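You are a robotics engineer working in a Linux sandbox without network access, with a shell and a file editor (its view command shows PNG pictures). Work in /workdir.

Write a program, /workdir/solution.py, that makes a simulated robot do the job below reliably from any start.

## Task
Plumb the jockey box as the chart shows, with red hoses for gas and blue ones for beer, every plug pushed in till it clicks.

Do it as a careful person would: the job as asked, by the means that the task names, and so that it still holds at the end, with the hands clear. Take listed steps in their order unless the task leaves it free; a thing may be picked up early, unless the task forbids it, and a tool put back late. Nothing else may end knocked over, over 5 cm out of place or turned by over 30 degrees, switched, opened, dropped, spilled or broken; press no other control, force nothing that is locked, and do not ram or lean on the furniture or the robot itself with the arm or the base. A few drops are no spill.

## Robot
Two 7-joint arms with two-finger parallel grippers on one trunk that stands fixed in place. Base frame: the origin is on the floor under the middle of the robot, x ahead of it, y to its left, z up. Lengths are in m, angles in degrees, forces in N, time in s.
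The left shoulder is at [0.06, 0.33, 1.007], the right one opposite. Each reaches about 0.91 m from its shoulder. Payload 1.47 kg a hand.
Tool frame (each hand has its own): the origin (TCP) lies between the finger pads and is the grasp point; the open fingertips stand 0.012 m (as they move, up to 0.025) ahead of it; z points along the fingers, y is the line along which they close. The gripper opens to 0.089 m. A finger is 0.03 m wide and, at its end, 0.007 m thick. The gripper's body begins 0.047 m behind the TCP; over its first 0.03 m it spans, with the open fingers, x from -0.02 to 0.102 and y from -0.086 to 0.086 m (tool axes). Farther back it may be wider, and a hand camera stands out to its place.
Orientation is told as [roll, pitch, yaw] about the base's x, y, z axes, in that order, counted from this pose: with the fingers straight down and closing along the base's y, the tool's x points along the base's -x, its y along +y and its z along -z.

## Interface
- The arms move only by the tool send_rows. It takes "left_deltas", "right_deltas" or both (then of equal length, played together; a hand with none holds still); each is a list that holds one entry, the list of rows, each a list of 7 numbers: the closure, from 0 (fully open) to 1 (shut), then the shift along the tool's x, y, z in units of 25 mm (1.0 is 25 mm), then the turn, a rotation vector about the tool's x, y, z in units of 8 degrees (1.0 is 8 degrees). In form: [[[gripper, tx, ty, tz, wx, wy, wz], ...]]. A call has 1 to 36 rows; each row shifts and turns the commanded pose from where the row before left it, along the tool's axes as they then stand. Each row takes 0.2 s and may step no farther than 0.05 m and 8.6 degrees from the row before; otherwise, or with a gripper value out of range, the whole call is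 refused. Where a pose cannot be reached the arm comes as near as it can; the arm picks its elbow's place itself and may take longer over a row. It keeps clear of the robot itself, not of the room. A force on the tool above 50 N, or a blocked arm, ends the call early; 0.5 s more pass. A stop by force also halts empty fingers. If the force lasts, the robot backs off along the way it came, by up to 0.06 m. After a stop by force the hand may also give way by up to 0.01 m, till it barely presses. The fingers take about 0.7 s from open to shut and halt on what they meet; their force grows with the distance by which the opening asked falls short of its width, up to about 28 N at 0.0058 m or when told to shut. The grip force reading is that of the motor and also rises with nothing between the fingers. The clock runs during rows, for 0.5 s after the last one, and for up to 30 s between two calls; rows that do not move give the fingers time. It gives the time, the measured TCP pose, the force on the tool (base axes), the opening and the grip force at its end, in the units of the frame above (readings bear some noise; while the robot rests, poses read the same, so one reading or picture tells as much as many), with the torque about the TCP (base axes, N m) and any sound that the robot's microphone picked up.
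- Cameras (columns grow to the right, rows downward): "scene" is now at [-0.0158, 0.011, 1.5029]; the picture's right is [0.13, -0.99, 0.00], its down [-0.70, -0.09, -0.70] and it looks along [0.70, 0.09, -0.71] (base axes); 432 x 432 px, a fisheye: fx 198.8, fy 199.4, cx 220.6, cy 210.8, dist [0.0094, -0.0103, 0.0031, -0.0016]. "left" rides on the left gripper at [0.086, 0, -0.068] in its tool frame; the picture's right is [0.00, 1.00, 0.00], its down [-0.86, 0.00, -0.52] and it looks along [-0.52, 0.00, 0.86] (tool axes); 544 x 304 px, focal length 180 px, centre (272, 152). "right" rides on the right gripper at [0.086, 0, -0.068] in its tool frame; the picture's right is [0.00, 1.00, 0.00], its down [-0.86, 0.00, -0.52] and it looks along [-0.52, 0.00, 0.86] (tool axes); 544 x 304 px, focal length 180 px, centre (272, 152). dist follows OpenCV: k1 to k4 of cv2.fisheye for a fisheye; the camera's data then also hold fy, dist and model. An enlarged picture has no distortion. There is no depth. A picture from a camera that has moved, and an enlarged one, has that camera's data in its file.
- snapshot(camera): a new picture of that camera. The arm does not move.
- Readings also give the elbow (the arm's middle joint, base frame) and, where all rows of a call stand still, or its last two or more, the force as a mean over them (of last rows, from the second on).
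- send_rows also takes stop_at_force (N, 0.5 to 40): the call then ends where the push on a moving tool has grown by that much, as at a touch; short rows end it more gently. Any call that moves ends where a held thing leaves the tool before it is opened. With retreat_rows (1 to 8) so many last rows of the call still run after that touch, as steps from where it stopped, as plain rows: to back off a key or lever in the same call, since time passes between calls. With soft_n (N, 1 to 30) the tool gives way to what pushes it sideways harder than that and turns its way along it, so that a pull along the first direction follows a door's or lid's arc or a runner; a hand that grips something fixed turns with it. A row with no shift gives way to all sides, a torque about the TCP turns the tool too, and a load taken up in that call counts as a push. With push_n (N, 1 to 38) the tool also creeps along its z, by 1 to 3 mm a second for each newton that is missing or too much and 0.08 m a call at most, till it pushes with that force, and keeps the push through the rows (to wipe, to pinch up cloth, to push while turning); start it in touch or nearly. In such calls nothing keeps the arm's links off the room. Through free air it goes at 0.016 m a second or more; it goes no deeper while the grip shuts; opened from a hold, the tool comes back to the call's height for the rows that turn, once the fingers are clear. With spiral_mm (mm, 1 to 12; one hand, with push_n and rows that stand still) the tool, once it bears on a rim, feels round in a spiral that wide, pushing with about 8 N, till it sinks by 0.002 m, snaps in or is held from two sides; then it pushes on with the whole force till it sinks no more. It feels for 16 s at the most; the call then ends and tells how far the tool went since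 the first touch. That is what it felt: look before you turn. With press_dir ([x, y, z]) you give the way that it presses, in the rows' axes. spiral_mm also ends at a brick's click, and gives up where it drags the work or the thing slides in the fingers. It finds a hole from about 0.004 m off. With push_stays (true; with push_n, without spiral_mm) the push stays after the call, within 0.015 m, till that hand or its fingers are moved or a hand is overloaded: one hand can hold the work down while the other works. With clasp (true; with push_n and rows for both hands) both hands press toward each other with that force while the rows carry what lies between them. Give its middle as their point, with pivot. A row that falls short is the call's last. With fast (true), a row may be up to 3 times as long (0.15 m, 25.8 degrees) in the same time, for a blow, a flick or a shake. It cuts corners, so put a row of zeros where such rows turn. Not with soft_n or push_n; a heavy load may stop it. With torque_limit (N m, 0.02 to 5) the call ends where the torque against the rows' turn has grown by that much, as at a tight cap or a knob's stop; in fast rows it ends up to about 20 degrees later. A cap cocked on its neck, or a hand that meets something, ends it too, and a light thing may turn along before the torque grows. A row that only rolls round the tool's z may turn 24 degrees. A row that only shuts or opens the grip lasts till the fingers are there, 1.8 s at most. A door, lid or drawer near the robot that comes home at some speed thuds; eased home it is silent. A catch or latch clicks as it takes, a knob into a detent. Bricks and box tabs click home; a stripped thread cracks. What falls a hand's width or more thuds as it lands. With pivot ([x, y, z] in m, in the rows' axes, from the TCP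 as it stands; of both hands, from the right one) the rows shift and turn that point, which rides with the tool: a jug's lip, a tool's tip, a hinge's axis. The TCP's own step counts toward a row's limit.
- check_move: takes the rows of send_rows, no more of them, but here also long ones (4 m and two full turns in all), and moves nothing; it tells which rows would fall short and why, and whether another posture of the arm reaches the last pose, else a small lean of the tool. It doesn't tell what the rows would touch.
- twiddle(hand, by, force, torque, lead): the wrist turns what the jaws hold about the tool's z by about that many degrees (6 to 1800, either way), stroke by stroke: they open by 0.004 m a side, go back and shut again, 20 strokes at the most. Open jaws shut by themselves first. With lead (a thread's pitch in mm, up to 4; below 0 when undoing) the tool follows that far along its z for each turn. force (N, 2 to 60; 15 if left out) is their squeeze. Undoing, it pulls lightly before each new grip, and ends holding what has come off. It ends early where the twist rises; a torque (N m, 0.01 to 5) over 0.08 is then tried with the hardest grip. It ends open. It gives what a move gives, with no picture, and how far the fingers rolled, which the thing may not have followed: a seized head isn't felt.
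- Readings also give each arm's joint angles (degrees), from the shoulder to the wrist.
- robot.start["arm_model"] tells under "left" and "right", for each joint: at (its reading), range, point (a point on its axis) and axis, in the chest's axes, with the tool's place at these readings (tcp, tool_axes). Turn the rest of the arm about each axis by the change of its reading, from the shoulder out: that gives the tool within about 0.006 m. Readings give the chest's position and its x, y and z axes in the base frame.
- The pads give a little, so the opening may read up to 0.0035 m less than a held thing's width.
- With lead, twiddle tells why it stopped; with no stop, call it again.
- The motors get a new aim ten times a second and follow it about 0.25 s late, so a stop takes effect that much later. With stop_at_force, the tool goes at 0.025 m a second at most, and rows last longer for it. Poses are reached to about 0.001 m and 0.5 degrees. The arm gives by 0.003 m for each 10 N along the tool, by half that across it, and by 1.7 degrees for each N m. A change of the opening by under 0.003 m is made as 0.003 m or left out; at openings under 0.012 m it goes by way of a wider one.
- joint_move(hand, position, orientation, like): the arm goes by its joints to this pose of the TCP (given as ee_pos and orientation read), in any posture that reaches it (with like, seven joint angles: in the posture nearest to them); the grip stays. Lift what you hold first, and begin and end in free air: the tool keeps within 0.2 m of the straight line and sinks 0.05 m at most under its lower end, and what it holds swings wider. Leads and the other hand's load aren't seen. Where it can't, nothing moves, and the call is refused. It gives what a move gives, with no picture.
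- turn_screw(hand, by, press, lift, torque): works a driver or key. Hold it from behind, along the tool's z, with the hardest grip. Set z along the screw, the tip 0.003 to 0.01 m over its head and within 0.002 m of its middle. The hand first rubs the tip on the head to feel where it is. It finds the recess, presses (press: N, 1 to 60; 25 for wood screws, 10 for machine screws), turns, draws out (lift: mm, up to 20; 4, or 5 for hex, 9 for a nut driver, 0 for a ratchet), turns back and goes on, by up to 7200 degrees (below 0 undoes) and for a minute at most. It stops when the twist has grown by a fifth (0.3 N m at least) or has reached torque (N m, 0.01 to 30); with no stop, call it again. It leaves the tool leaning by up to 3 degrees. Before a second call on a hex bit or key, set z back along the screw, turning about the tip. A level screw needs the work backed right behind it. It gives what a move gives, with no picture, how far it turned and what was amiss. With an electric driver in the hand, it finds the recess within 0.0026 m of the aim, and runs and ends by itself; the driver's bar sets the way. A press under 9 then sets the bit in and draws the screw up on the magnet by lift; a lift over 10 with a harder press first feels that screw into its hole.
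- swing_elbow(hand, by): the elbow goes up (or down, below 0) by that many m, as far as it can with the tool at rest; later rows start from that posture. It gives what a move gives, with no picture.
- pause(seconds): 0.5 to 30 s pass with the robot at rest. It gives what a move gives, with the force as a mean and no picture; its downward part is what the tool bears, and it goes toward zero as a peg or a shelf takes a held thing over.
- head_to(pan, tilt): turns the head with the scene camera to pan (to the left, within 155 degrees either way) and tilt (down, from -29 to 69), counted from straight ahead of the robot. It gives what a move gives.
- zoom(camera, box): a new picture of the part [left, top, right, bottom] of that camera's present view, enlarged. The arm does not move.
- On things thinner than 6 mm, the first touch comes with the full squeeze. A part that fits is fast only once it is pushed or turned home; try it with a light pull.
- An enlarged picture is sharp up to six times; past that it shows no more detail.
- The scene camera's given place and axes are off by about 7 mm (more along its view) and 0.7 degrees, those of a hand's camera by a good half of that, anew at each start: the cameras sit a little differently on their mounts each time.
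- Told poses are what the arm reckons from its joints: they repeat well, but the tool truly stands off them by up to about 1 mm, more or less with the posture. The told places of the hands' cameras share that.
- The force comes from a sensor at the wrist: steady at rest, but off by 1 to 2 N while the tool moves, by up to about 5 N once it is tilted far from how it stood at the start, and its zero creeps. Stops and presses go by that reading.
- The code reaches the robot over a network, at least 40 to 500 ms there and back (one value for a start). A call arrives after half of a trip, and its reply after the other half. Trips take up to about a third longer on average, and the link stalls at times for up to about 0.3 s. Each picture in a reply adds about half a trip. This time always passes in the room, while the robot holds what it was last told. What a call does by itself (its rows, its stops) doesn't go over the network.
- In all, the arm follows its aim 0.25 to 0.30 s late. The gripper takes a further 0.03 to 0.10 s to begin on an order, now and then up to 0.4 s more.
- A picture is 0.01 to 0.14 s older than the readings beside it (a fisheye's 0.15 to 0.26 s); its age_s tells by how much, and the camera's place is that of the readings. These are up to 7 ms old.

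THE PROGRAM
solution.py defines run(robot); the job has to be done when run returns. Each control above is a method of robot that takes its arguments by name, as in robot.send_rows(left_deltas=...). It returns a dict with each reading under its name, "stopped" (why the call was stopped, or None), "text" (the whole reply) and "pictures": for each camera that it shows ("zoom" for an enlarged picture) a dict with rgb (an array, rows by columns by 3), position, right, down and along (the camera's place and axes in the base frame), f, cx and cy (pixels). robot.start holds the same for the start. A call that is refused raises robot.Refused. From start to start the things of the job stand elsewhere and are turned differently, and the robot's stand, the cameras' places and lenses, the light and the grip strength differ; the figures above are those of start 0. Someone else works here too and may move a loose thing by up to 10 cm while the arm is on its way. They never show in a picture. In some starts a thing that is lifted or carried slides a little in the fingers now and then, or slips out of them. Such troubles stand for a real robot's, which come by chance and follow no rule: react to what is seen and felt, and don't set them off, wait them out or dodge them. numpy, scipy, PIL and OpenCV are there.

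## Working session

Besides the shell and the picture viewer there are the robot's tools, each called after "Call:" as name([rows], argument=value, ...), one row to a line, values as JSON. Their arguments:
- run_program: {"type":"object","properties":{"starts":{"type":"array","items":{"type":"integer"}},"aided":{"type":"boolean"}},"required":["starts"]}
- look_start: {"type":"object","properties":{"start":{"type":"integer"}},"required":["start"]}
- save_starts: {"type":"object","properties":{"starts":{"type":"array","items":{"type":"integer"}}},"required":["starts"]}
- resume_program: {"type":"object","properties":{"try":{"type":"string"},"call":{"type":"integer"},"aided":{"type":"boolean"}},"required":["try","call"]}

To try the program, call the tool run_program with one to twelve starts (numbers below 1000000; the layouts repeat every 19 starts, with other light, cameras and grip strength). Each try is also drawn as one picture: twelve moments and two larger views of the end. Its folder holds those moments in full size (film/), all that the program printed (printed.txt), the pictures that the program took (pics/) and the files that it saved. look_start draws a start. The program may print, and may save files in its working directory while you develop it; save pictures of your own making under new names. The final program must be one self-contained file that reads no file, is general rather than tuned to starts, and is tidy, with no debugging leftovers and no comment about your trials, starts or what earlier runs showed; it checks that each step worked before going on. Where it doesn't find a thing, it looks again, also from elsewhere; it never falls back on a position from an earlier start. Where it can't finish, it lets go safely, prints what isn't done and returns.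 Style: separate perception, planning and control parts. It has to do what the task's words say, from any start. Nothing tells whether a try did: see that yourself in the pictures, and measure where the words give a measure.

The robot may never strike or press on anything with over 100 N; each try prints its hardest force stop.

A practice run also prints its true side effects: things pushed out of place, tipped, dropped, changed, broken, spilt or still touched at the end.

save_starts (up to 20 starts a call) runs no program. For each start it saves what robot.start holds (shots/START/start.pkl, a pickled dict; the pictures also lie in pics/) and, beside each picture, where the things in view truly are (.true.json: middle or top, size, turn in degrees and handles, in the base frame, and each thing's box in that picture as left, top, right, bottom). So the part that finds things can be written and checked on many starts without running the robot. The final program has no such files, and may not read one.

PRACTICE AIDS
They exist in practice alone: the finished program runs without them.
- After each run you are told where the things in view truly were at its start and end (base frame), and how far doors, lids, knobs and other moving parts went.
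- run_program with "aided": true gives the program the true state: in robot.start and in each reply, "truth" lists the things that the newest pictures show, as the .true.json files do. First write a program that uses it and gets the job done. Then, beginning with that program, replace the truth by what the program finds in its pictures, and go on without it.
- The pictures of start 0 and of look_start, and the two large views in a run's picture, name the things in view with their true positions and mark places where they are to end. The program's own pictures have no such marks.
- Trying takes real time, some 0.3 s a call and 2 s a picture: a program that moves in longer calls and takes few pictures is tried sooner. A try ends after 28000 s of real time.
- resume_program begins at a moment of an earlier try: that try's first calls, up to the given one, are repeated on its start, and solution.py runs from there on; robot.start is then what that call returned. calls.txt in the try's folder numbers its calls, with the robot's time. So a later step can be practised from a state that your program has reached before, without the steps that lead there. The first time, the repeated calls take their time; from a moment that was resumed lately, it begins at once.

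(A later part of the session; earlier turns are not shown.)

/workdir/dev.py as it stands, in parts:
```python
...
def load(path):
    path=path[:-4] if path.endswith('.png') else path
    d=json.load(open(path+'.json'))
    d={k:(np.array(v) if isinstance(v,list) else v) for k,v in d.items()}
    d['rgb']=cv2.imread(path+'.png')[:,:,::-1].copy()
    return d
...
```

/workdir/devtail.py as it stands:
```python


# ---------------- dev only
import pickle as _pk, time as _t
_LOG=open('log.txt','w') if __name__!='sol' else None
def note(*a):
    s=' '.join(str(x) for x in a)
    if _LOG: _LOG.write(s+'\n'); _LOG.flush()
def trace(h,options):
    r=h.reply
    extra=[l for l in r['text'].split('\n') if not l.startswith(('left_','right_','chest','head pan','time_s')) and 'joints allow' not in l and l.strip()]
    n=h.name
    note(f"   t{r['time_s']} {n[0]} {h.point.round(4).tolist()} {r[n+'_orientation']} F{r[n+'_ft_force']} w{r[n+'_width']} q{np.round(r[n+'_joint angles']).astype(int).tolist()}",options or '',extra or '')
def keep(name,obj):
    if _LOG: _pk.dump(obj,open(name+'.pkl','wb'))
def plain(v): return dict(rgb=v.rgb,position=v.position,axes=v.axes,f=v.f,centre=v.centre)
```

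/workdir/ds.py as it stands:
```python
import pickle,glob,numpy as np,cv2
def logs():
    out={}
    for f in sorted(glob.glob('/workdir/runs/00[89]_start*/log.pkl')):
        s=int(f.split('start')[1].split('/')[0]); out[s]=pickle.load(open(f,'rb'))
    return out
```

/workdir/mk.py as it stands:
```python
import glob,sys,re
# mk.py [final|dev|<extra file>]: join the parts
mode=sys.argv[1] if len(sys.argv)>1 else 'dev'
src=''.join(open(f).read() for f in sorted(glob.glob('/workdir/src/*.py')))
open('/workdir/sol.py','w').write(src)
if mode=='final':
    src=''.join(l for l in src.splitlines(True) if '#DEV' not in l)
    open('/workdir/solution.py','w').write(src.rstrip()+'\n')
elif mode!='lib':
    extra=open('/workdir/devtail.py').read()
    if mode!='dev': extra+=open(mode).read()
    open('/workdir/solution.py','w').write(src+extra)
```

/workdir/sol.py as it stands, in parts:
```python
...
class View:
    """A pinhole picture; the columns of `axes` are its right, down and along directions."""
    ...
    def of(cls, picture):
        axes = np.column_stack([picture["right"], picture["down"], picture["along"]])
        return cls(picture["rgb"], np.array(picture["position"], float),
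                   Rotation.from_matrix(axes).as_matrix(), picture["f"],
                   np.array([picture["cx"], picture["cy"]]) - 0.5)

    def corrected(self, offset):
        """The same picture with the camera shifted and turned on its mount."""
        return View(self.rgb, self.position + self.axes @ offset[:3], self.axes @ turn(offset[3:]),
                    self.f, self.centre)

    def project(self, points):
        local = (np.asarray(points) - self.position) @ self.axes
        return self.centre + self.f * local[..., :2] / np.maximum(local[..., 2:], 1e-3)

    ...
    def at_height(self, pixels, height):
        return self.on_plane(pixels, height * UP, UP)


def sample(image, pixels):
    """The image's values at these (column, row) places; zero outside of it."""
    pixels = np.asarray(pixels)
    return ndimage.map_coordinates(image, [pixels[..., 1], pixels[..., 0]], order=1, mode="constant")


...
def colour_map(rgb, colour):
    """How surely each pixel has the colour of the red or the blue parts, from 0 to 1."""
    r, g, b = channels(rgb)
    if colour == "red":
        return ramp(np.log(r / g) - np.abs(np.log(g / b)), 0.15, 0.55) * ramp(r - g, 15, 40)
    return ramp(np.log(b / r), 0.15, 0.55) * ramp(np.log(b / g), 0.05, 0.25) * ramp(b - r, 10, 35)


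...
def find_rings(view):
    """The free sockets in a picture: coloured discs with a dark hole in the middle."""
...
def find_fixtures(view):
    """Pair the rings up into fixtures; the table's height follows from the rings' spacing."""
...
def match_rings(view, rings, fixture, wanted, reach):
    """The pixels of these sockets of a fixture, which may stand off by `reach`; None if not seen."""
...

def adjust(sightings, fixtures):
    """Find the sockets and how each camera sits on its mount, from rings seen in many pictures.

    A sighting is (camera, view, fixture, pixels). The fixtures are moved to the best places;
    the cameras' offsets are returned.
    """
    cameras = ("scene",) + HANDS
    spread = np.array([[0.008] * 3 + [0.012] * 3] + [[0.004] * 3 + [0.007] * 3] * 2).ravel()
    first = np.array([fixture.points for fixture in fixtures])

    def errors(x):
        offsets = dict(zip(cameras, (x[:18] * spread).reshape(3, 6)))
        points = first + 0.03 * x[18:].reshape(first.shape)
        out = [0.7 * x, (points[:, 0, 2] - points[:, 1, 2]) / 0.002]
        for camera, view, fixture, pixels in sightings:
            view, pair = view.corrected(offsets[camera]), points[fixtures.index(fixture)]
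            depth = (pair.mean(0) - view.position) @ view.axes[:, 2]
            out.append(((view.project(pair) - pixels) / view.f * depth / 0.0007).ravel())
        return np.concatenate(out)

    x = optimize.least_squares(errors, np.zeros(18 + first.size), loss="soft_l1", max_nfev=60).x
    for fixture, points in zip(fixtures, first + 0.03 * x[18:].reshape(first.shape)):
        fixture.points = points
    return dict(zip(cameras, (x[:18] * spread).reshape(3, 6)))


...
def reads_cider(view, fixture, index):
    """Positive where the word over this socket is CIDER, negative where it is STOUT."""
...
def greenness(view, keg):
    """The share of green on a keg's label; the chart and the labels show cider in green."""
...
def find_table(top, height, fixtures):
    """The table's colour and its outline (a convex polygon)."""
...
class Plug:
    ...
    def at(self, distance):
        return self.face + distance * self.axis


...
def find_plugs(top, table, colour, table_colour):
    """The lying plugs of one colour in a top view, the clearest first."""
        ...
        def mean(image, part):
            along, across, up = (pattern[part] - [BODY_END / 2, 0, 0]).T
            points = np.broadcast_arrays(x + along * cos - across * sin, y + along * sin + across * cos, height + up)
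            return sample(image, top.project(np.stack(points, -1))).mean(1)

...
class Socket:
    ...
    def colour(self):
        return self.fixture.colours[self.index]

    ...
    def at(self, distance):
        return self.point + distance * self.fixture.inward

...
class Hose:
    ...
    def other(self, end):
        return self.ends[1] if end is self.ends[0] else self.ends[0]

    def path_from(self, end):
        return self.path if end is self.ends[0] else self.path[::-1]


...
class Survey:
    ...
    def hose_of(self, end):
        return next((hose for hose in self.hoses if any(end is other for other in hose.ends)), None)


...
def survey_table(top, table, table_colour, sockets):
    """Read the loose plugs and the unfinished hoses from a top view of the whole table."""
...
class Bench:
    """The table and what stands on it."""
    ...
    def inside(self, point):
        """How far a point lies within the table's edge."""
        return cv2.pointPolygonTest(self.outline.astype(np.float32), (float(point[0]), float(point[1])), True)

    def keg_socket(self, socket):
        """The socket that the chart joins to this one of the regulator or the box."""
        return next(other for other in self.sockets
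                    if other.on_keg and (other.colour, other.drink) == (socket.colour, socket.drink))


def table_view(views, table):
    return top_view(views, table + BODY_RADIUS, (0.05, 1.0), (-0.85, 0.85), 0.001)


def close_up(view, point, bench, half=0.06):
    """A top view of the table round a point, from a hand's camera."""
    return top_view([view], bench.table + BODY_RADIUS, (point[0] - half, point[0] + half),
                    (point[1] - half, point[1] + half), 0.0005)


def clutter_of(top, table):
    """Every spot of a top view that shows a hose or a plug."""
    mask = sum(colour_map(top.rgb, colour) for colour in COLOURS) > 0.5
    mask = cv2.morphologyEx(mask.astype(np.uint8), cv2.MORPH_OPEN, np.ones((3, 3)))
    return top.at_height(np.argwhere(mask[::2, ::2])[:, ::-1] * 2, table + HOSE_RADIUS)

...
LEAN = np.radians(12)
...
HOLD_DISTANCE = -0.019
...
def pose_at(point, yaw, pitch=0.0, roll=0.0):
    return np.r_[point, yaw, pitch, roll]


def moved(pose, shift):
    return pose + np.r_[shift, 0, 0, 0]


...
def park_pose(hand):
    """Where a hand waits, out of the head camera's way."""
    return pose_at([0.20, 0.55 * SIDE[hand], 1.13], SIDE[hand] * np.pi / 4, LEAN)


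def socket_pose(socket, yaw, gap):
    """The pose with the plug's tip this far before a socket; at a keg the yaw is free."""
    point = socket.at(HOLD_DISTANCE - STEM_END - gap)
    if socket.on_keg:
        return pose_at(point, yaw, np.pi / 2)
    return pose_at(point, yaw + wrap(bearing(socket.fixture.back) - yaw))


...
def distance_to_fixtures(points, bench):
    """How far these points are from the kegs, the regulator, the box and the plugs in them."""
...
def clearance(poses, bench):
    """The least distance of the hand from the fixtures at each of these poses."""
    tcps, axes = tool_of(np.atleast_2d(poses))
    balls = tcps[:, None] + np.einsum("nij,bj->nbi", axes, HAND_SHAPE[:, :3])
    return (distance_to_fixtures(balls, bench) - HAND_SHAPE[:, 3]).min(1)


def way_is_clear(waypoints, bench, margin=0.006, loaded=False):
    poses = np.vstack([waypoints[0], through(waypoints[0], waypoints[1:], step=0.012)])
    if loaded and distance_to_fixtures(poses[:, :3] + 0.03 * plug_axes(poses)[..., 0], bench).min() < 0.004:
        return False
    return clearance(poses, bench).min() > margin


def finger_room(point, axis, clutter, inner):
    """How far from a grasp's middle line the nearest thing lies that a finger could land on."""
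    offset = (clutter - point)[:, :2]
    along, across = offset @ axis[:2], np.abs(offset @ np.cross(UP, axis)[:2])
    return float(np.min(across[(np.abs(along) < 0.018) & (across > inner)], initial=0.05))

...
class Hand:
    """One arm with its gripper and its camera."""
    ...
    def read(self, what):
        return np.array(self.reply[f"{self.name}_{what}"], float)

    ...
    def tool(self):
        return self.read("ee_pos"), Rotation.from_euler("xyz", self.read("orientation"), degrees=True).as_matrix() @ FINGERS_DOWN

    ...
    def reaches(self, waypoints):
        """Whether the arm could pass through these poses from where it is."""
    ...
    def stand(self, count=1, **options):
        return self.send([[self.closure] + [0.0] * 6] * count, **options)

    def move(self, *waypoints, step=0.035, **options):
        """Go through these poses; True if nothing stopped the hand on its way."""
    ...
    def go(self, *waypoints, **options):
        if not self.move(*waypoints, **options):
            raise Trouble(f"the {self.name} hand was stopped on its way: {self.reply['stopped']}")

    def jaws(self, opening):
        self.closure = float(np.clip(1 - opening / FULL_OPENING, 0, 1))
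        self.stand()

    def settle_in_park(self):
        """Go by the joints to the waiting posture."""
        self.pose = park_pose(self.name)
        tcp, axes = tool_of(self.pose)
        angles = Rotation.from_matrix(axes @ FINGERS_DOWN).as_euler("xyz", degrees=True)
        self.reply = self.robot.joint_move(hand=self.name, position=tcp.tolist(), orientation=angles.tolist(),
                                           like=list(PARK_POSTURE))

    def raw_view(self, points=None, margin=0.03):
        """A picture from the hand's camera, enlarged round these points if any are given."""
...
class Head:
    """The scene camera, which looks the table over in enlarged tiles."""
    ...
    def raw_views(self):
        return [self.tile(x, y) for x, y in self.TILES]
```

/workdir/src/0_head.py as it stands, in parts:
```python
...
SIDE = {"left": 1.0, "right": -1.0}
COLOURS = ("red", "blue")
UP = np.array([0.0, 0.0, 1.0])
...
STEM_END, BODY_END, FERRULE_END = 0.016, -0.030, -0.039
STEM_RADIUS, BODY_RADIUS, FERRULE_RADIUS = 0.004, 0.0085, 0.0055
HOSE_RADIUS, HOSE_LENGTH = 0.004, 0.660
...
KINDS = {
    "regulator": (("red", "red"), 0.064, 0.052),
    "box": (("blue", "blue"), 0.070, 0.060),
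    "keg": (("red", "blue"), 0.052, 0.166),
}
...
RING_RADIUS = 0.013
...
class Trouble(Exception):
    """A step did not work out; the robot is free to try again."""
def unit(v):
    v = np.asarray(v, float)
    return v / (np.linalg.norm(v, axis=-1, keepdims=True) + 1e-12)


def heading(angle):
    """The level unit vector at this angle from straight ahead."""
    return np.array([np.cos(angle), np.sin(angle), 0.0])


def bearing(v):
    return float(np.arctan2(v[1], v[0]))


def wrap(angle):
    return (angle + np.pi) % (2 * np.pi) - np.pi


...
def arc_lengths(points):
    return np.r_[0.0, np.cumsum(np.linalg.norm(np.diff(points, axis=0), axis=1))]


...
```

```bash
cd /workdir; cat > src/5_plans.py <<'EOF'


# ---- What to do next -----------------------------------------------------------------

CRUISE_HEIGHT = 0.32
HOVER_HEIGHT = 0.05
LOOK_GAP = 0.04
TAUT = 0.57
PLUG_OPENINGS = (0.032, 0.027, 0.023)
HOSE_OPENINGS = (0.026, 0.018)


@dataclass
class Grasp:
    """A way to take a plug, or (with no plug) to take its hose `behind` the plug."""
    hand: str
    colour: str
    pose: np.ndarray
    opening: float
    plug: Plug = None
    behind: float = 0.0
    cost: float = 0.0

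    @property
    def hover(self):
        return moved(self.pose, HOVER_HEIGHT * UP)


@dataclass
class Plan:
    """Go in along `approach`, take hold, and carry to a socket or to a place on the table."""
    grasp: Grasp
    approach: list
    carry: list
    socket: Socket = None

    @property
    def waypoints(self):
        end = [socket_pose(self.socket, self.carry[-1][3], -STEM_END - 0.012)] if self.socket else []
        return self.approach + [self.grasp.pose] + self.carry + end


def stretch(point, hand):
    """How far a point lies from this hand's shoulder, seen from above."""
    return np.linalg.norm(np.asarray(point)[..., :2] - [0.06, 0.33 * SIDE[hand]], axis=-1)


def yaws_for(direction, hand):
    """The yaws with this bearing that the hand's wrist may be able to take."""
    yaws = direction + 2 * np.pi * np.array([-1, 0, 1])
    return [yaw for yaw in yaws if -80 < SIDE[hand] * np.degrees(yaw) < 320]


def aloft(pose, hand, bench):
    """The pose above this one from which the hand travels, drawn in where the arm is short."""
    shoulder = np.array([0.06, 0.33 * SIDE[hand]])
    reach = np.clip(stretch(pose, hand), 0.26, 0.55)
    return pose_at(np.r_[shoulder + reach * unit(pose[:2] - shoulder), bench.table + CRUISE_HEIGHT], pose[3])


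def approach_to(grasp, bench):
    for back in (0.0, 0.06, 0.12):
        top = moved(aloft(grasp.pose, grasp.hand, bench), [-back, 0, 0])
        way = [top, moved(grasp.hover, 0.04 * UP), grasp.hover]
        if way_is_clear([park_pose(grasp.hand)] + way + [grasp.pose], bench):
            return way
    return None


def opening_for(room, openings):
    """The widest of these openings that keeps the fingers off what lies `room` from the middle."""
    return next((opening for opening in openings if opening / 2 + 0.008 < room), None)


def clutter_round(plug, survey):
    """All that lies on the table but the plug itself."""
    offset = survey.clutter - plug.face
    along, across = offset @ plug.axis, offset @ np.cross(UP, plug.axis)
    own = (np.abs(across) < 0.016) & (along > BODY_END - 0.012) & (along < 0.012)
    others = [other.at(run) for other in survey.plugs if other is not plug for run in np.arange(BODY_END, STEM_END, 0.003)]
    paths = [hose.path for hose in survey.hoses if hose is not survey.hose_of(plug)]
    return np.vstack([survey.clutter[~own], np.reshape(others, (-1, 3))] + paths)


def plug_grasps(plug, survey, bench):
    """The ways to take a plug straight from the table."""
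    if not isinstance(plug, Plug) or bench.inside(plug.at(HOLD_DISTANCE)) < 0.012:
        return []
    point = plug.at(HOLD_DISTANCE)
    opening = opening_for(finger_room(point, plug.axis, clutter_round(plug, survey), 0.0), PLUG_OPENINGS)
    if opening is None:
        return []
    return [Grasp(hand, plug.colour, pose_at(point, yaw), opening, plug,
                  cost=10 * (PLUG_OPENINGS[0] - opening) + max(stretch(point, hand) - 0.5, 0))
            for hand in HANDS for yaw in yaws_for(bearing(plug.axis), hand) if stretch(point, hand) < 0.79]


def hose_grasps(hose, end, survey, bench):
    """The ways to take a hose near one end, for a plug that cannot be taken where it lies."""
    path = hose.path_from(end)
    run = arc_lengths(path)
    unseen = 0.0 if end is not None else max(HOSE_LENGTH - run[-1], 0)
    others = np.vstack([survey.clutter[cKDTree(path[:, :2]).query(survey.clutter[:, :2])[0] > 0.008]]
                       + [other.path for other in survey.hoses if other is not hose])
    grasps = []
    for distance in np.arange(0.025, min(run[-1], HOSE_LENGTH - unseen - 0.17) - 0.02, 0.015):
        ahead, point, back = (path[np.searchsorted(run, distance + shift)] for shift in (-0.015, 0, 0.015))
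        axis = heading(bearing(ahead - back))
        opening = opening_for(finger_room(point, axis, others, 0.0), HOSE_OPENINGS)
        if opening is None or bench.inside(point) < 0.02:
            continue
        behind = distance + unseen + HOLD_DISTANCE - FERRULE_END
        grasps += [Grasp(hand, hose.colour, pose_at(point, yaw, LEAN), opening, None, behind,
                         0.2 + 2 * behind + 5 * (HOSE_OPENINGS[0] - opening) + max(stretch(point, hand) - 0.5, 0))
                   for hand in HANDS for yaw in yaws_for(bearing(axis), hand) if 0.2 < stretch(point, hand) < 0.72]
    return grasps


def ways_to_panel(grasp, socket):
    """Ways from a grasp to a socket of the regulator or the box, the plainest first."""
    for yaw in sorted(yaws_for(bearing(socket.fixture.back), grasp.hand), key=lambda yaw: abs(yaw - grasp.pose[3])):
        if abs(yaw - grasp.pose[3]) > np.radians(200):
            continue
        lifted = moved(grasp.pose, 0.06 * UP - 0.015 * heading(grasp.pose[3]))
        staged = moved(socket_pose(socket, yaw, LOOK_GAP + 0.03), 0.015 * UP)
        for share, back in ((0.5, 0.0), (0.5, 0.04), (0.2, 0.07), (0.7, 0.07), (0.2, 0.14)):
            yield [lifted, moved(lifted + share * (staged - lifted), [-back, 0, 0.01]), staged, socket_pose(socket, yaw, LOOK_GAP)]


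def ways_to_keg(grasp, socket, bench):
    """Ways from a grasp to a socket on a keg, with the hand coming from the keg's outer side."""
    lifted = moved(grasp.pose, 0.12 * UP - 0.03 * heading(grasp.pose[3]))
    for angle in (130, 110, 150, 170, 90, 190):
        over = socket_pose(socket, SIDE[grasp.hand] * np.radians(angle), LOOK_GAP)
        for back in (0.1, 0.17):
            middle = (lifted + over) / 2
            middle[0], middle[2] = min(middle[0], over[0] - back), over[2] + 0.03
            if abs(over[3] - grasp.pose[3]) < np.radians(200):
                yield [lifted, middle, moved(over, [-0.03, 0, 0.03]), over]


def within_hose(way, anchor):
    """Whether a hose plugged in at `anchor` stays slack along a way."""
    if not isinstance(anchor, Socket):
        return True
    spans = [np.linalg.norm(pose[:3] - anchor.at(FERRULE_END)) for pose in way]
    return max(spans) <= max(spans[0], TAUT)


def connecting_plans(tasks, survey, bench):
    """Plans that take a plug and push it into its socket, the best first."""
    options = [(cost + grasp.cost + 0.1 * abs(grasp.pose[3]) + max(stretch(socket.point, grasp.hand) - 0.55, 0), grasp, hose, socket)
               for cost, hose, end, socket in tasks for grasp in plug_grasps(end, survey, bench)
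               if stretch(socket.point, grasp.hand) < (0.75 if socket.on_keg else 0.81)]
    for _, grasp, hose, socket in sorted(options, key=lambda option: option[0]):
        approach = approach_to(grasp, bench)
        ways = ways_to_keg(grasp, socket, bench) if socket.on_keg else ways_to_panel(grasp, socket)
        ways = (way for way in ways if within_hose(way, hose.other(grasp.plug))
                and way_is_clear([grasp.pose] + way, bench, loaded=True)
                and way_is_clear([way[-1], socket_pose(socket, way[-1][3], -STEM_END)], bench, 0.001))
        for way in itertools.islice(ways, 3 if approach else 0):
            yield Plan(grasp, approach, way, socket)


def resting_places(grasp, hose, end, socket, survey, bench):
    """Poses in which to lay a hose's end down so that its plug can be taken to this socket."""
    taker = min(HANDS, key=lambda hand: stretch(socket.point, hand))
    path, anchor = hose.path_from(end), hose.other(end)
    grid = np.array(list(itertools.product(np.arange(0.27, 0.7, 0.025), np.arange(-0.55, 0.56, 0.025), [bench.table + BODY_RADIUS])))
    grid = grid[(distance_to_fixtures(grid, bench) > 0.09) & np.array([bench.inside(point) > 0.07 for point in grid])]
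    near_end = path[arc_lengths(path) < grasp.behind + 0.15]
    others = survey.clutter[cKDTree(near_end[:, :2]).query(survey.clutter[:, :2])[0] > 0.015]
    tree, places = cKDTree(np.vstack([others, [[0, 0, 0]]])[:, :2]), []
    for yaw in grasp.pose[3] + np.radians([0, -25, 25, -50, 50, -75, 75, -100, 100]):
        axis = heading(yaw)
        room = np.min([tree.query((grid + run * axis)[:, :2])[0] for run in (-0.025, 0, 0.025)], axis=0)
        holds = grid - grasp.behind * axis
        away = grid - path[-1]
        span = np.linalg.norm(away, axis=1)
        costs = (0.6 * np.linalg.norm(holds - grasp.pose[:3], axis=1) + 0.08 * abs(yaw - grasp.pose[3])
                 + 8 * np.maximum(0.045 - room, 0) + 3 * np.maximum(stretch(grid, taker) - 0.58, 0)
                 + 2 * np.maximum(stretch(holds, grasp.hand) - 0.6, 0) + 0.15 * (1 - away @ axis / span)
                 + 2 * np.maximum(span - TAUT, 0) + 10 * isinstance(anchor, Socket) * (span > TAUT)
                 + 10 * (np.linalg.norm(grid - path[0], axis=1) < 0.05))
        places += [(costs[i], pose_at(holds[i], yaw, grasp.pose[4])) for i in np.argsort(costs)[:4]
                   if costs[i] < 10 and bench.inside(holds[i]) > 0.02]
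    return sorted(places, key=lambda place: place[0])


def shifting_plans(tasks, survey, bench):
    """Plans that move a plug to where it can be taken from, the best first."""
    options = [(cost + grasp.cost, grasp, hose, end, socket) for cost, hose, end, socket in tasks
               for grasp in plug_grasps(end, survey, bench) + hose_grasps(hose, end, survey, bench)]
    for _, grasp, hose, end, socket in sorted(options, key=lambda option: option[0]):
        approach = approach_to(grasp, bench)
        if approach is None:
            continue
        rise = (0.06 + min(grasp.behind, 0.2)) * UP
        ways = ([moved(grasp.pose, rise - (0.015 + 0.3 * grasp.behind) * heading(grasp.pose[3])),
                 moved(place, rise + 0.5 * grasp.behind * heading(place[3])), moved(place, 0.012 * UP)]
                for _, place in resting_places(grasp, hose, end, socket, survey, bench))
        for way in itertools.islice((way for way in ways if way_is_clear([grasp.pose] + way, bench, loaded=True)), 3):
            yield Plan(grasp, approach, way)


def open_tasks(survey, bench):
    """Groups of (cost, hose, end, socket) in the order in which they are best done.

    The regulator's and the box's sockets come first, while no hose hangs in the air before them.
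    On each keg, the socket nearer the box is filled first, so the hand need not reach past a plug.
    """
    panel, inner, outer = [], [], []
    for hose in survey.hoses:
        anchor = next((end for end in hose.ends if isinstance(end, Socket)), None)
        if anchor is not None:
            socket = bench.keg_socket(anchor)
            mate = next(other for other in bench.sockets if other.fixture is socket.fixture and other is not socket)
            first = mate.filled or np.linalg.norm(socket.point - anchor.point) < np.linalg.norm(mate.point - anchor.point)
            (inner if first else outer).append((0.0, hose, hose.other(anchor), socket))
            continue
        for end, socket in itertools.product(hose.ends, bench.sockets):
            if socket.colour == hose.colour and not socket.on_keg and not socket.filled:
                path = hose.path_from(end)
                cost = np.linalg.norm(path[0] - socket.point) + np.linalg.norm(path[-1] - bench.keg_socket(socket).point)
                panel.append((cost + (end is None), hose, end, socket))
    return [panel, inner, outer]


def plans(survey, bench):
    """Every plan worth trying, the best first."""
    for tasks in open_tasks(survey, bench):
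        yield from connecting_plans(tasks, survey, bench)
        yield from shifting_plans(tasks, survey, bench)
EOF
python - <<'EOF'
s=open('/workdir/src/1_perception.py').read()
a=s.index('def adjust')
s=s[:a]+'''def locate_ring(view, point, normal, colour, reach):
    """Where in its panel a ring truly lies, even if partly hidden, and how well it shows."""
    step, across = 0.0004, unit(np.cross(normal, view.axes[:, 1]))
    directions = np.array([across, np.cross(normal, across)]) * step
    inner, outer = int((RING_RADIUS + 0.003) / step), int((RING_RADIUS + 0.003 + reach) / step)
    grid = np.stack(np.meshgrid(*[np.arange(-outer, outer + 1)] * 2), -1)
    level = sample(colour_map(view.rgb, colour), view.project(point + grid @ directions))
    radius = step * np.hypot(*np.meshgrid(*[np.arange(-inner, inner + 1)] * 2))
    zones = (radius < 0.0046, (radius > 0.0052) & (radius < RING_RADIUS), (radius > RING_RADIUS) & (radius < RING_RADIUS + 0.003))
    pattern = sum(weight * zone / zone.sum() for weight, zone in zip((-0.6, 1.0, -0.7), zones))
    fit = cv2.matchTemplate(level.astype(np.float32), pattern.astype(np.float32), cv2.TM_CCORR)
    best = np.argwhere(fit > fit.max() - 0.02).mean(0)[::-1]
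    return point + (best - (outer - inner)) @ directions, float(fit.max())


'''+s[a:]
open('/workdir/src/1_perception.py','w').write(s)
EOF
cat > src/7_job.py <<'EOF'


# ======================================================================================
# The job
# ======================================================================================

class Job:
    def __init__(self, robot):
        self.hands = {name: Hand(robot, name) for name in HANDS}
        for hand in self.hands.values():
            hand.settle_in_park()
        self.head = Head(robot)
        self.bench = None
        self.misses = []

    # ---- Getting to know the bench ----

    def look_round(self):
        tiles = self.head.raw_views()
        fixtures, table = find_fixtures(table_view(tiles, 0.74))
        if sorted(fixture.kind for fixture in fixtures) != ["box", "keg", "keg", "regulator"]:
            raise Trouble("the two kegs, the regulator and the box were not all found")
        self.bench = bench = Bench(table, fixtures)
        sightings = []
        for tile in tiles:
            rings = find_rings(tile)
            sightings += [("scene", tile, fixture, match_rings(tile, rings, fixture, [0, 1], 0.012)) for fixture in fixtures]
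        for hand in self.hands.values():
            sightings += self.tour(hand)
        mounts = adjust([sighting for sighting in sightings if sighting[3] is not None], fixtures)
        self.head.mount = mounts["scene"]
        for name, hand in self.hands.items():
            hand.mount = mounts[name]
        bench.table = float(np.median([fixture.middle[2] - KINDS[fixture.kind][2] for fixture in fixtures]))
        top = table_view([tile.corrected(self.head.mount) for tile in tiles], bench.table)
        bench.colour, bench.outline = find_table(top, bench.table, fixtures)
        kegs = sorted((fixture for fixture in fixtures if fixture.kind == "keg"), key=lambda keg: greenness(top, keg))
        for keg, drink in zip(kegs, DRINKS):
            keg.drinks = (drink, drink)
        for fixture in fixtures:
            if fixture.kind != "keg":
                fixture.drinks = DRINKS if reads_cider(top, fixture, 1) > reads_cider(top, fixture, 0) else DRINKS[::-1]
        bench.sockets = [Socket(fixture, index) for fixture in fixtures for index in (0, 1)]
        note_bench(self, sightings, mounts)  #DEV

    def tour(self, hand):
        """Show a hand's camera the nearest keg and panel from several sides."""
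        sightings, side = [], SIDE[hand.name]
        keg, panel = (max((fixture for fixture in self.bench.fixtures if (fixture.kind == "keg") == is_keg),
                          key=lambda fixture: side * fixture.middle[1]) for is_keg in (True, False))
        stops = [(keg, pose_at(keg.middle + [-0.02, 0, 0.15], side * np.radians(yaw), np.radians(pitch)))
                 for yaw, pitch in ((100, 45), (120, 90), (170, 85), (200, 40))]
        for yaw, rise in ((45, 0.15), (0, 0.09)):
            yaw = bearing(panel.back) + side * np.radians(yaw)
            stops.append((panel, pose_at(panel.middle - 0.2 * heading(yaw) + rise * UP, yaw)))
        for fixture, pose in stops:
            ways = ([pose], [aloft(pose, hand.name, self.bench), pose])
            way = next((way for way in ways if way_is_clear([hand.pose] + way, self.bench, 0.04) and hand.reaches(way)), None)
            if way is not None:
                hand.go(*way)
                view = hand.raw_view(fixture.points, 0.06)
                sightings.append((hand.name, view, fixture, match_rings(view, find_rings(view), fixture, [0, 1], 0.06)))
        self.withdraw(hand)
        return sightings

    def look_over(self):
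        bench = self.bench
        top = table_view([tile.corrected(self.head.mount) for tile in self.head.raw_views()], bench.table)
        survey = survey_table(top, bench.table, bench.colour, bench.sockets)
        note_survey(self, top, survey)  #DEV
        return survey

    # ---- Handling ----

    def withdraw(self, hand):
        hand.go(aloft(hand.pose, hand.name, self.bench), park_pose(hand.name))
        hand.settle_in_park()

    def choose(self, survey):
        for plan in plans(survey, self.bench):
            if sum(np.linalg.norm(plan.grasp.pose[:3] - miss) < 0.01 for miss in self.misses) < 2:
                if self.hands[plan.grasp.hand].reaches(plan.waypoints):
                    return plan
        return None

    def sight_plug(self, hand, grasp):
        """Look at a plug from close by and say how to take it."""
        bench, point = self.bench, grasp.pose[:3]
        top = close_up(hand.view([point], 0.045), point, bench)
        plugs = [plug for plug in find_plugs(top, bench.table, grasp.colour, bench.colour) if plug.score > 0.72
                 and np.linalg.norm(plug.at(HOLD_DISTANCE) - point) < 0.015 and plug.axis @ grasp.plug.axis > 0.9]
        if not plugs:
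            raise Trouble("the plug is not where it was seen")
        plug = plugs[0]
        note("   sight", round(plug.score, 2), ((plug.at(HOLD_DISTANCE) - point) * 1000).round(1), np.degrees(wrap(bearing(plug.axis) - grasp.pose[3])).round(1), finger_room(plug.at(HOLD_DISTANCE), plug.axis, clutter_of(top, bench.table), 0.0115))  #DEV
        return pose_at(plug.at(HOLD_DISTANCE), grasp.pose[3] + wrap(bearing(plug.axis) - grasp.pose[3]))

    def touch_table(self, hand, pose):
        """Lower the hand at this pose till the fingertips touch, and rise just clear again."""
        level = self.bench.table + (0.0048 if pose[4] == 0 else 0.0022)
        low = np.r_[pose[:2], level, pose[3:]]
        hand.go(moved(low, 0.022 * UP), stop_at_force=8)
        hand.go(moved(low, 0.008 * UP), step=0.005, stop_at_force=4)
        hand.move(moved(low, -0.004 * UP), step=0.0012, stop_at_force=3)
        note("   touch", round((hand.point[2] - level) * 1000, 1), ((hand.point - low[:3])[:2] * 1000).round(1))  #DEV
        if hand.point[2] > level + 0.0035:
            raise Trouble("a finger came down on something")
        hand.go(np.r_[low[:2], hand.point[2] + 0.002, low[3:]])

    def take(self, hand, plan):
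        grasp = plan.grasp
        hand.jaws(grasp.opening)
        hand.go(plan.approach[0])
        hand.go(*plan.approach[1:], stop_at_force=8)
        pose = self.sight_plug(hand, grasp) if grasp.plug else grasp.pose
        self.touch_table(hand, pose)
        hand.jaws(0)
        low, high = (0.0135, 0.0195) if grasp.plug else (0.002, 0.0105)
        if not low < hand.read("width") < high:
            raise Trouble("the fingers did not close on the plug or hose alone")
        hand.view([hand.point], 0.03)  #DEV

    def push_home(self, hand, socket):
        yaw, inward = hand.pose[3], socket.fixture.inward
        view = hand.view([hand.point, socket.point], 0.025)
        point, fit = locate_ring(view, socket.point, inward, socket.colour, 0.01)
        note("   ring", round(fit, 2), ((point - socket.point) * 1000).round(1))  #DEV
        if fit < 0.45:
            raise Trouble(f"{socket} is not where it was seen")
        shift = point - socket.point
        hand.go(moved(socket_pose(socket, yaw, 0.012), shift), stop_at_force=8)
        hand.go(moved(socket_pose(socket, yaw, 0.003), shift), step=0.003, stop_at_force=5)
        hand.view([hand.point, socket.point], 0.025)  #DEV
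        reply = hand.stand(10, push_n=35, spiral_mm=6, press_dir=(inward @ hand.tool[1]).tolist())
        note("   depth", round((hand.point - socket.point) @ inward * 1000 - HOLD_DISTANCE * 1000, 1))  #DEV
        hand.view([hand.point, socket.point], 0.025)  #DEV
        if "snap" not in reply["text"] and "click" not in reply["text"]:
            raise Trouble(f"no click at {socket}")
        socket.filled = True

    def let_go(self, hand, opening=0.034):
        hand.pose = np.r_[hand.point, hand.pose[3:]]
        hand.jaws(opening)
        hand.move(moved(hand.pose, -0.09 * hand.tool[1][:, 2]), stop_at_force=8)

    def carry_out(self, plan):
        hand = self.hands[plan.grasp.hand]
        note_plan(plan)  #DEV
        try:
            self.take(hand, plan)
            hand.go(*plan.carry, stop_at_force=10)
            if plan.socket:
                self.push_home(hand, plan.socket)
            else:
                hand.move(moved(hand.pose, -0.014 * UP), step=0.003, stop_at_force=3)
        except Trouble as trouble:
            print(f"{trouble}; trying again")
            note("TROUBLE", trouble)  #DEV
            self.misses.append(plan.grasp.pose[:3])
        self.let_go(hand)
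        self.withdraw(hand)

    def work(self):
        self.look_round()
        for _ in range(14):
            if all(socket.filled for socket in self.bench.sockets):
                break
            plan = self.choose(self.look_over())
            if plan is None:
                break
            self.carry_out(plan)
        self.look_over()  #DEV
        print("not done:", [str(socket) for socket in self.bench.sockets if not socket.filled])


def run(robot):
    Job(robot).work()
EOF
sed -i 's/^COLOURS = ("red", "blue")/COLOURS = ("red", "blue")\nDRINKS = ("stout", "cider")/' src/0_head.py
cat >> devtail.py <<'EOF'
def note_bench(job,sightings,mounts):
    b=job.bench
    note('table',round(b.table,4),[(s[0][0],s[2].kind[:3],s[3] is not None) for s in sightings if s[0]!='scene'])
    note({c:(np.r_[o[:3]*1000,np.degrees(o[3:])]).round(1).tolist() for c,o in mounts.items()})
    for f in b.fixtures: note('  ',f.kind,f.drinks,(f.points*1000).round(1).tolist(),round(np.linalg.norm(f.points[0]-f.points[1])*1000,1))
_N=[0]
def note_survey(job,top,sv):
    _N[0]+=1
    def nm(e): return 'none' if e is None else (f'P({e.face[0]:.2f},{e.face[1]:.2f},{np.degrees(bearing(e.axis)):.0f},{e.score:.2f})' if isinstance(e,Plug) else f'S({e.fixture.kind[:3]},{e.drink})')
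    note(f'SURVEY {_N[0]} call {getattr(job.head.robot,"_n","")}',{k:round(float(v),1) for k,v in sv.certainty.items()},[f'{h.colour[0]} {nm(h.ends[0])}-{nm(h.ends[1])} {arc_lengths(h.path)[-1]:.3f}' for h in sv.hoses])
    if not _LOG: return
    a=top.rgb[:,:,::-1].copy()
    cv2.imwrite(f'top{_N[0]:02d}.png',a)
    for h,c in zip(sv.hoses,[(0,255,255),(255,0,255),(0,255,0),(255,255,255)]):
        cv2.polylines(a,[np.round(top.project(h.path)).astype(np.int32)],False,c,2)
    for p in sv.plugs:
        u=np.round(top.project([p.at(-0.03),p.at(0.03)])).astype(int); cv2.arrowedLine(a,tuple(u[0]),tuple(u[1]),(0,0,0),2)
    cv2.imwrite(f'sv{_N[0]:02d}.jpg',a)
    b=job.bench
    keep(f'state{_N[0]:02d}',dict(top=dict(plain(top),rgb=None),table=b.table,colour=b.colour,outline=b.outline,fixtures=[(f.kind,f.points,f.drinks) for f in b.fixtures],filled=[s.filled for s in b.sockets],mounts={'scene':job.head.mount,**{n:h.mount for n,h in job.hands.items()}}))
def note_plan(plan):
    g=plan.grasp
    note('PLAN',g.hand,g.colour,'plug' if g.plug else f'hose {g.behind:.2f}',g.pose[:3].round(3),round(np.degrees(g.pose[3])),g.opening,'->',plan.socket or '',plan.carry[-1][:3].round(3),round(np.degrees(plan.carry[-1][3])))
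EOF
cat > t7.py <<'EOF'
from ds import *; from sol import *; import sol, time, armdev
st=pickle.load(open('shots/0/start.pkl','rb'))
arms={h:armdev.Arm(st,h) for h in HANDS}
sol.note=print
for s,l in logs().items():
    views=[View.of(t) for t in l['tiles']]
    top=table_view(views,0.74)
    fx,h=find_fixtures(top)
    for f in fx:
        f.points=top.at_height(top.project(f.points),0.74+KINDS[f.kind][2]); f.drinks=DRINKS if f.kind!='keg' else (DRINKS[int(f.middle[1]<0)],)*2
    b=Bench(0.74,fx); b.colour,b.outline=find_table(top,0.74,fx); b.sockets=[Socket(f,i) for f in fx for i in (0,1)]
    sv=survey_table(top,0.74,b.colour,b.sockets)
    t0=time.time()
    cl=[round(1000*clearance(socket_pose(k,SIDE['left' if k.point[1]>0 else 'right']*2.27 if k.on_keg else 0,-STEM_END),b)[0]) for k in b.sockets]
    pick=[len(plug_grasps(p,sv,b)) and int(any(approach_to(g,b) is not None for g in plug_grasps(p,sv,b)))+1 for p in sv.plugs]
    P=list(itertools.islice(plans(sv,b),1))
    print(s%19,cl,pick,round(time.time()-t0,1),end=' '); note_plan(P[0])
    if s%19==3:
        t0=time.time(); P=list(itertools.islice(shifting_plans(open_tasks(sv,b)[0],sv,b),1)); print(time.time()-t0); note_plan(P[0])
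EOF
python - <<'EOF'
s=open('/workdir/mk.py').read()
s=s.replace("open('/workdir/sol.py','w').write(src)","open('/workdir/sol.py','w').write(src+open('/workdir/devtail.py').read())")
open('/workdir/mk.py','w').write(s)
EOF
python mk.py dev; python t7.py
```

```text
3 [7, 7, 7, 7, 7, 7, 7, 7] [1, 2, 2, 0, 2, 2, 2, 2] 0.0 PLAN left red plug [0.519 0.282 0.748] 70 0.032 -> the red cider socket of the regulator [0.529 0.112 0.792] 0
0.0819542407989502
PLAN left red plug [0.519 0.282 0.748] 70 0.032 ->  [0.495 0.2   0.76 ] 70
4 [7, 7, 7, 7, 7, 7, 7, 7] [1, 2, 2, 2, 2, 1, 2, 2] 0.0 PLAN right blue plug [ 0.428 -0.554  0.748] -101 0.032 -> the blue stout socket of the box [ 0.422 -0.151  0.8  ] -1
5 [7, 7, 7, 7, 7, 7, 7, 7] [2, 2, 0, 0, 0, 2, 1, 2] 0.0 PLAN left red plug [0.493 0.437 0.748] 80 0.032 -> the red cider socket of the regulator [0.527 0.115 0.792] 3
6 [7, 7, 7, 7, 7, 7, 7, 7] [2, 2, 2, 1, 1, 2, 2, 2] 0.0 PLAN left red plug [0.463 0.373 0.748] 97 0.032 -> the red cider socket of the regulator [0.513 0.111 0.792] 0
7 [7, 7, 7, 7, 7, 7, 7, 7] [0, 0, 2, 2, 2, 2, 2, 2] 0.0 PLAN left red plug [0.476 0.491 0.748] 91 0.032 -> the red cider socket of the regulator [0.559 0.192 0.792] -7
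8 [7, 7, 7, 7, 7, 7, 7, 7] [0, 1, 2, 2, 0, 2, 2, 2] 0.0 PLAN left red plug [0.358 0.454 0.748] 80 0.032 -> the red cider socket of the regulator [0.4   0.102 0.792] 0
9 [7, 7, 7, 7, 7, 7, 7, 7] [2, 1, 2, 2, 2, 2, 2, 1] 0.0 PLAN left red plug [0.389 0.348 0.748] 91 0.032 -> the red cider socket of the regulator [0.429 0.067 0.792] 3
10 [7, 7, 7, 7, 7, 7, 7, 7] [1, 2, 0, 0, 2, 2, 2, 0] 0.0 PLAN right blue plug [ 0.276 -0.43   0.748] -89 0.032 -> the blue stout socket of the box [ 0.415 -0.175  0.8  ] -2
11 [7, 7, 7, 7, 7, 7, 7, 7] [0, 2, 0, 1, 2, 2, 2, 2] 0.0 PLAN left red plug [0.337 0.373 0.748] 85 0.032 -> the red cider socket of the regulator [0.42  0.117 0.792] -1
12 [7, 7, 7, 7, 7, 7, 7, 7] [2, 2, 1, 1, 2, 2, 2, 2] 0.0 PLAN left red plug [0.365 0.345 0.748] 97 0.032 -> the red cider socket of the regulator [0.546 0.17  0.792] -4
13 [7, 7, 7, 7, 7, 7, 7, 7] [2, 2, 2, 1, 2, 2, 2, 2] 0.0 PLAN right blue plug [ 0.389 -0.504  0.748] -87 0.032 -> the blue stout socket of the box [ 0.432 -0.14   0.8  ] -3
14 [7, 7, 7, 7, 7, 7, 7, 7] [2, 0, 2, 1, 1, 2, 2, 1] 0.0 PLAN left red plug [0.373 0.405 0.748] 91 0.032 -> the red cider socket of the regulator [0.468 0.182 0.792] 1
15 [7, 7, 7, 7, 7, 7, 7, 7] [0, 1, 2, 1, 2, 2, 2, 0] 0.0 PLAN left red plug [0.358 0.296 0.748] 94 0.032 -> the red cider socket of the regulator [0.45  0.024 0.792] 0
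16 [7, 7, 7, 7, 7, 7, 7, 7] [2, 1, 1, 2, 2, 0, 2, 2] 0.0 PLAN left red plug [0.477 0.415 0.748] 82 0.032 -> the red cider socket of the regulator [0.543 0.152 0.792] 5
17 [7, 7, 7, 7, 7, 7, 7, 7] [1, 1, 2, 2, 2, 2, 2, 2] 0.0 PLAN left red plug [0.382 0.498 0.748] 86 0.032 -> the red cider socket of the regulator [0.481 0.189 0.792] -10
18 [7, 7, 7, 7, 7, 7, 7, 7] [0, 1, 1, 2, 2, 2, 0, 2] 0.0 PLAN right blue plug [ 0.349 -0.285  0.748] -91 0.032 -> the blue stout socket of the box [0.467 0.04  0.8  ] -2
0 [7, 7, 7, 7, 7, 7, 7, 7] [2, 0, 2, 2, 0, 2, 2, 2] 0.0 PLAN left red plug [0.601 0.471 0.748] 93 0.032 -> the red cider socket of the regulator [0.652 0.209 0.792] -4
1 [7, 7, 7, 7, 7, 7, 7, 7] [1, 2, 1, 1, 2, 1, 0, 2] 0.0 PLAN right blue plug [ 0.297 -0.286  0.748] -99 0.032 -> the blue stout socket of the box [0.47  0.035 0.8  ] 1
2 [7, -9, 7, 7, 7, 7, 7, 7] [2, 2, 2, 2, 0, 2, 2, 2] 0.0 PLAN right blue plug [ 0.501 -0.475  0.748] -93 0.032 -> the blue stout socket of the box [ 0.502 -0.095  0.8  ] -2
```

Call:
run_program(starts=[46])

```text
start 46: the program crashed; ended at 20 s after 30 calls; force stops 0; side effects: none; picture: runs/013_start46/film.png
truly, at the start (base frame, m): blue hose middle [0.269, -0.063, 0.744]; blue hose plug middle [0.249, 0.283, 0.748], turned -179.0 degrees; blue hose plug middle [0.287, -0.407, 0.748], turned 179.0 degrees; red hose middle [0.343, 0.139, 0.748]; red hose plug middle [0.355, 0.476, 0.748], turned 167.0 degrees; red hose plug middle [0.363, -0.201, 0.749], turned -92.0 degrees; blue hose middle [0.367, -0.083, 0.744]; blue hose plug middle [0.372, 0.261, 0.748], turned -178.0 degrees; blue hose plug middle [0.359, -0.426, 0.748], turned -159.0 degrees; red hose middle [0.395, -0.01, 0.744]; red hose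 plug middle [0.39, 0.335, 0.748], turned 178.0 degrees; red hose plug middle [0.399, -0.356, 0.748], turned 179.0 degrees; twin gas regulator middle [0.551, 0.149, 0.873], turned -90.0 degrees; small stout keg middle [0.521, 0.338, 0.823], turned -72.0 degrees
truly, at the end (base frame, m): blue hose middle [0.269, -0.063, 0.744]; blue hose plug middle [0.249, 0.283, 0.748], turned -179.0 degrees; blue hose plug middle [0.287, -0.407, 0.748], turned 179.0 degrees; red hose middle [0.343, 0.139, 0.748]; red hose plug middle [0.355, 0.476, 0.748], turned 167.0 degrees; red hose plug middle [0.363, -0.201, 0.749], turned -92.0 degrees; blue hose middle [0.367, -0.083, 0.744]; blue hose plug middle [0.372, 0.261, 0.748], turned -178.0 degrees; blue hose plug middle [0.359, -0.426, 0.748], turned -159.0 degrees; red hose middle [0.395, -0.01, 0.744]; red hose plug middle [0.39, 0.335, 0.748], turned 178.0 degrees; red hose plug middle [0.399, -0.356, 0.748], turned 179.0 degrees; small stout keg middle [0.521, 0.338, 0.823], turned -72.0 degrees; twin gas regulator middle [0.551, 0.149, 0.873], turned -90.0 degrees; plumbing chart middle [0.787, 0.346, 0.943], turned -72.0 degrees
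Traceback (most recent call last):
  File "solution.py", line 1343, in run
    Job(robot).work()
    ~~~~~~~~~~~~~~~^^
  File "solution.py", line 1330, in work
    self.look_round()
    ~~~~~~~~~~~~~~~^^
  File "solution.py", line 1195, in look_round
    sightings += self.tour(hand)
                 ~~~~~~~~~^^^^^^
  File "solution.py", line 1229, in tour
    self.withdraw(hand)
    ~~~~~~~~~~~~~^^^^^^
  File "solution.py", line 1242, in withdraw
    hand.go(aloft(hand.pose, hand.name, self.bench), park_pose(hand.name))
    ~~~~~~~^^^^^^^^^^^^^^^^^^^^^^^^^^^^^^^^^^^^^^^^^^^^^^^^^^^^^^^^^^^^^^^
  File "solution.py", line 1108, in go
    raise Trouble(f"the {self.name} hand was stopped on its way: {self.reply['stopped']}")
<run_path>.Trouble: the left hand was stopped on its way: None
```

```bash
cd /workdir; grep -v "^   t[0-9]" runs/013_start46/log.txt | cut -c1-330
```

```text
   check 7 left hand would fall short: row 4, 5, 6, 7 (row 4: joint 6, 7 at its end (1 is at the shoulder); short by 0.038 m and 17.0 degrees; another posture of the arm reaches the last pose)
   check 7 left hand would fall short: row 4, 5, 6, 7 (row 4: joint 6, 7 at its end (1 is at the shoulder); short by 0.035 m and 23.0 degrees; another posture of the arm reaches the last pose)
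   check 8 left hand would fall short: row 3, 4, 5, 6, 7, 8 (row 3: joint 6, 7 at its end (1 is at the shoulder); short by 0.007 m and 6.0 degrees; another posture of the arm reaches the last pose)
```

```bash
cd /workdir; cat runs/013_start46/log.txt | cut -c1-200; cat runs/013_start46/calls.txt | cut -c1-150 | tail -18
```

```text
   t10.9 l [0.4979, 0.3343, 1.0641] [0.0, 33.3, 99.9] F[0.1, 0.4, 0.3] w0.0888 q[42, -15, -54, 112, 22, 78, -96]  
   t13.2 l [0.499, 0.3346, 1.0617] [-1.4, 77.9, 118.8] F[0.6, 0.5, 0.8] w0.0888 q[44, -37, -68, 139, 54, 57, -115]  
   t15.6 l [0.4986, 0.3343, 1.0622] [0.6, 73.0, 170.8] F[1.1, 0.2, 0.1] w0.0888 q[9, -40, -8, 153, 140, 7, -147]  
   t18.3 l [0.4988, 0.3347, 1.0627] [0.0, 28.1, -160.4] F[0.4, -0.1, 0.1] w0.0888 q[21, -2, -11, 101, 164, -58, -146]  
   check 7 left hand would fall short: row 4, 5, 6, 7 (row 4: joint 6, 7 at its end (1 is at the shoulder); short by 0.038 m and 17.0 degrees; another posture of the arm reaches the last pose)
   check 7 left hand would fall short: row 4, 5, 6, 7 (row 4: joint 6, 7 at its end (1 is at the shoulder); short by 0.035 m and 23.0 degrees; another posture of the arm reaches the last pose)
   check 8 left hand would fall short: row 3, 4, 5, 6, 7, 8 (row 3: joint 6, 7 at its end (1 is at the shoulder); short by 0.007 m and 6.0 degrees; another posture of the arm reaches the last pose)
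   t20.2 l [0.4984, 0.3342, 1.0645] [-0.2, -2.6, -159.9] F[-0.4, -0.1, 0.3] w0.0888 q[-7, 29, 12, 59, 175, -95, -157]  ['left hand out of reach, approached as far as the arm can: row 5 (row 5: joint 5
13 6.8 s zoom
14 6.9 s zoom
15 7.3 s check_move
16 10.9 s send_rows
17 11.0 s zoom
18 11.1 s check_move
19 13.2 s send_rows
20 13.3 s zoom
21 13.4 s check_move
22 15.6 s send_rows
23 15.7 s zoom
24 15.8 s check_move
25 18.3 s send_rows
26 18.4 s zoom
27 18.5 s check_move
28 18.5 s check_move
29 18.6 s check_move
30 20.2 s send_rows
```

```bash
cd /workdir; python - <<'EOF'
s=open('src/7_job.py').read()
s=s.replace("((100, 45), (120, 90), (170, 85), (200, 40))","((190, 25), (100, 30), (95, 90), (135, 90))")
s=s.replace("""        hand.go(aloft(hand.pose, hand.name, self.bench), park_pose(hand.name))
        hand.settle_in_park()""","""        way = [aloft(hand.pose, hand.name, self.bench), park_pose(hand.name)]
        if hand.reaches(way):
            hand.move(*way)
        else:
            hand.move(np.r_[way[0][:3], hand.pose[3:]])
        hand.settle_in_park()""")
open('src/7_job.py','w').write(s)
s=open('src/5_plans.py').read()
s=s.replace("(130, 110, 150, 170, 90, 190)","(120, 105, 135, 90, 150, 75, 170)")
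open('src/5_plans.py','w').write(s)
EOF
python mk.py dev
```

```text
(no output)
```

Call:
run_program(starts=[46])

```text
start 46: the program ran to its end; ended at 773 s after 433 calls; force stops 2, the hardest at 50 N; side effects: jockey blue hose is still touched; jockey red hose is still touched; picture: runs/014_start46/film.png
truly, at the start (base frame, m): blue hose middle [0.269, -0.063, 0.744]; blue hose plug middle [0.249, 0.283, 0.748], turned -179.0 degrees; blue hose plug middle [0.287, -0.407, 0.748], turned 179.0 degrees; red hose middle [0.343, 0.139, 0.748]; red hose plug middle [0.355, 0.476, 0.748], turned 167.0 degrees; red hose plug middle [0.363, -0.201, 0.749], turned -92.0 degrees; blue hose middle [0.367, -0.083, 0.744]; blue hose plug middle [0.372, 0.261, 0.748], turned -178.0 degrees; blue hose plug middle [0.359, -0.426, 0.748], turned -159.0 degrees; red hose middle [0.395, -0.01, 0.744]; red hose plug middle [0.39, 0.335, 0.748], turned 178.0 degrees; red hose plug middle [0.399, -0.356, 0.748], turned 179.0 degrees; twin gas regulator middle [0.551, 0.149, 0.873], turned -90.0 degrees; small stout keg middle [0.521, 0.338, 0.823], turned -72.0 degrees
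truly, at the end (base frame, m): blue hose middle [0.24, -0.059, 0.76]; blue hose plug middle [0.25, 0.106, 0.748], turned 130.0 degrees; blue hose plug middle [0.499, -0.047, 0.8], turned 116.0 degrees; red hose middle [0.264, -0.04, 0.752]; red hose plug middle [0.46, 0.117, 0.792], turned 12.0 degrees; red hose plug middle [0.384, -0.258, 0.75], turned -135.0 degrees; blue hose middle [0.369, -0.031, 0.767]; blue hose plug middle [0.498, -0.115, 0.799], turned 49.0 degrees; blue hose plug middle [0.492, -0.179, 0.749], turned -115.0 degrees; red hose middle [0.395, -0.011, 0.744]; red hose plug middle [0.391, 0.335, 0.748], turned 160.0 degrees; red hose plug middle [0.4, -0.357, 0.748], turned 134.0 degrees
no click at the blue stout socket of the box; trying again
no click at the blue cider socket of the box; trying again
no click at the blue stout socket of the box; trying again
the left hand was stopped on its way: stopped in row 15 (left hand): the force on the tool changed by as much as was asked; the commanded pose now lies on the row's line, as far along as the tool got; trying again
the right hand was stopped on its way: stopped in row 1 (right hand): the force on the tool changed by as much as was asked; the commanded pose now lies on the row's line, as far along as the tool got; trying again
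the right hand was stopped on its way: stopped in row 1 (right hand): the force on the tool changed by as much as was asked; the commanded pose now lies on the row's line, as far along as the tool got; trying again
the right hand was stopped on its way: stopped in row 1 (right hand): the force on the tool changed by as much as was asked; the commanded pose now lies on the row's line, as far along as the tool got; trying again
the right hand was stopped on its way: stopped in row 1 (right hand): the force on the tool changed by as much as was asked; the commanded pose now lies on the row's line, as far along as the tool got; trying again
the right hand was stopped on its way: stopped in row 11 (right hand): the force on the tool changed by as much as was asked; the commanded pose now lies on the row's line, as far along as the tool got; trying again
the left hand was stopped on its way: stopped in row 3 (left hand): the force on the tool changed by as much as was asked; the commanded pose now lies on the row's line, as far along as the tool got; trying again
the right hand was stopped on its way: stopped in row 3 (right hand): the force on the tool changed by as much as was asked; the commanded pose now lies on the row's line, as far along as the tool got; trying again
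not done: ['the red stout socket of the regulator', 'the blue stout socket of the box', 'the blue cider socket of the box', 'the red stout socket of the keg', 'the blue stout socket of the keg', 'the red cider socket of the keg', 'the blue cider socket of the keg']
```

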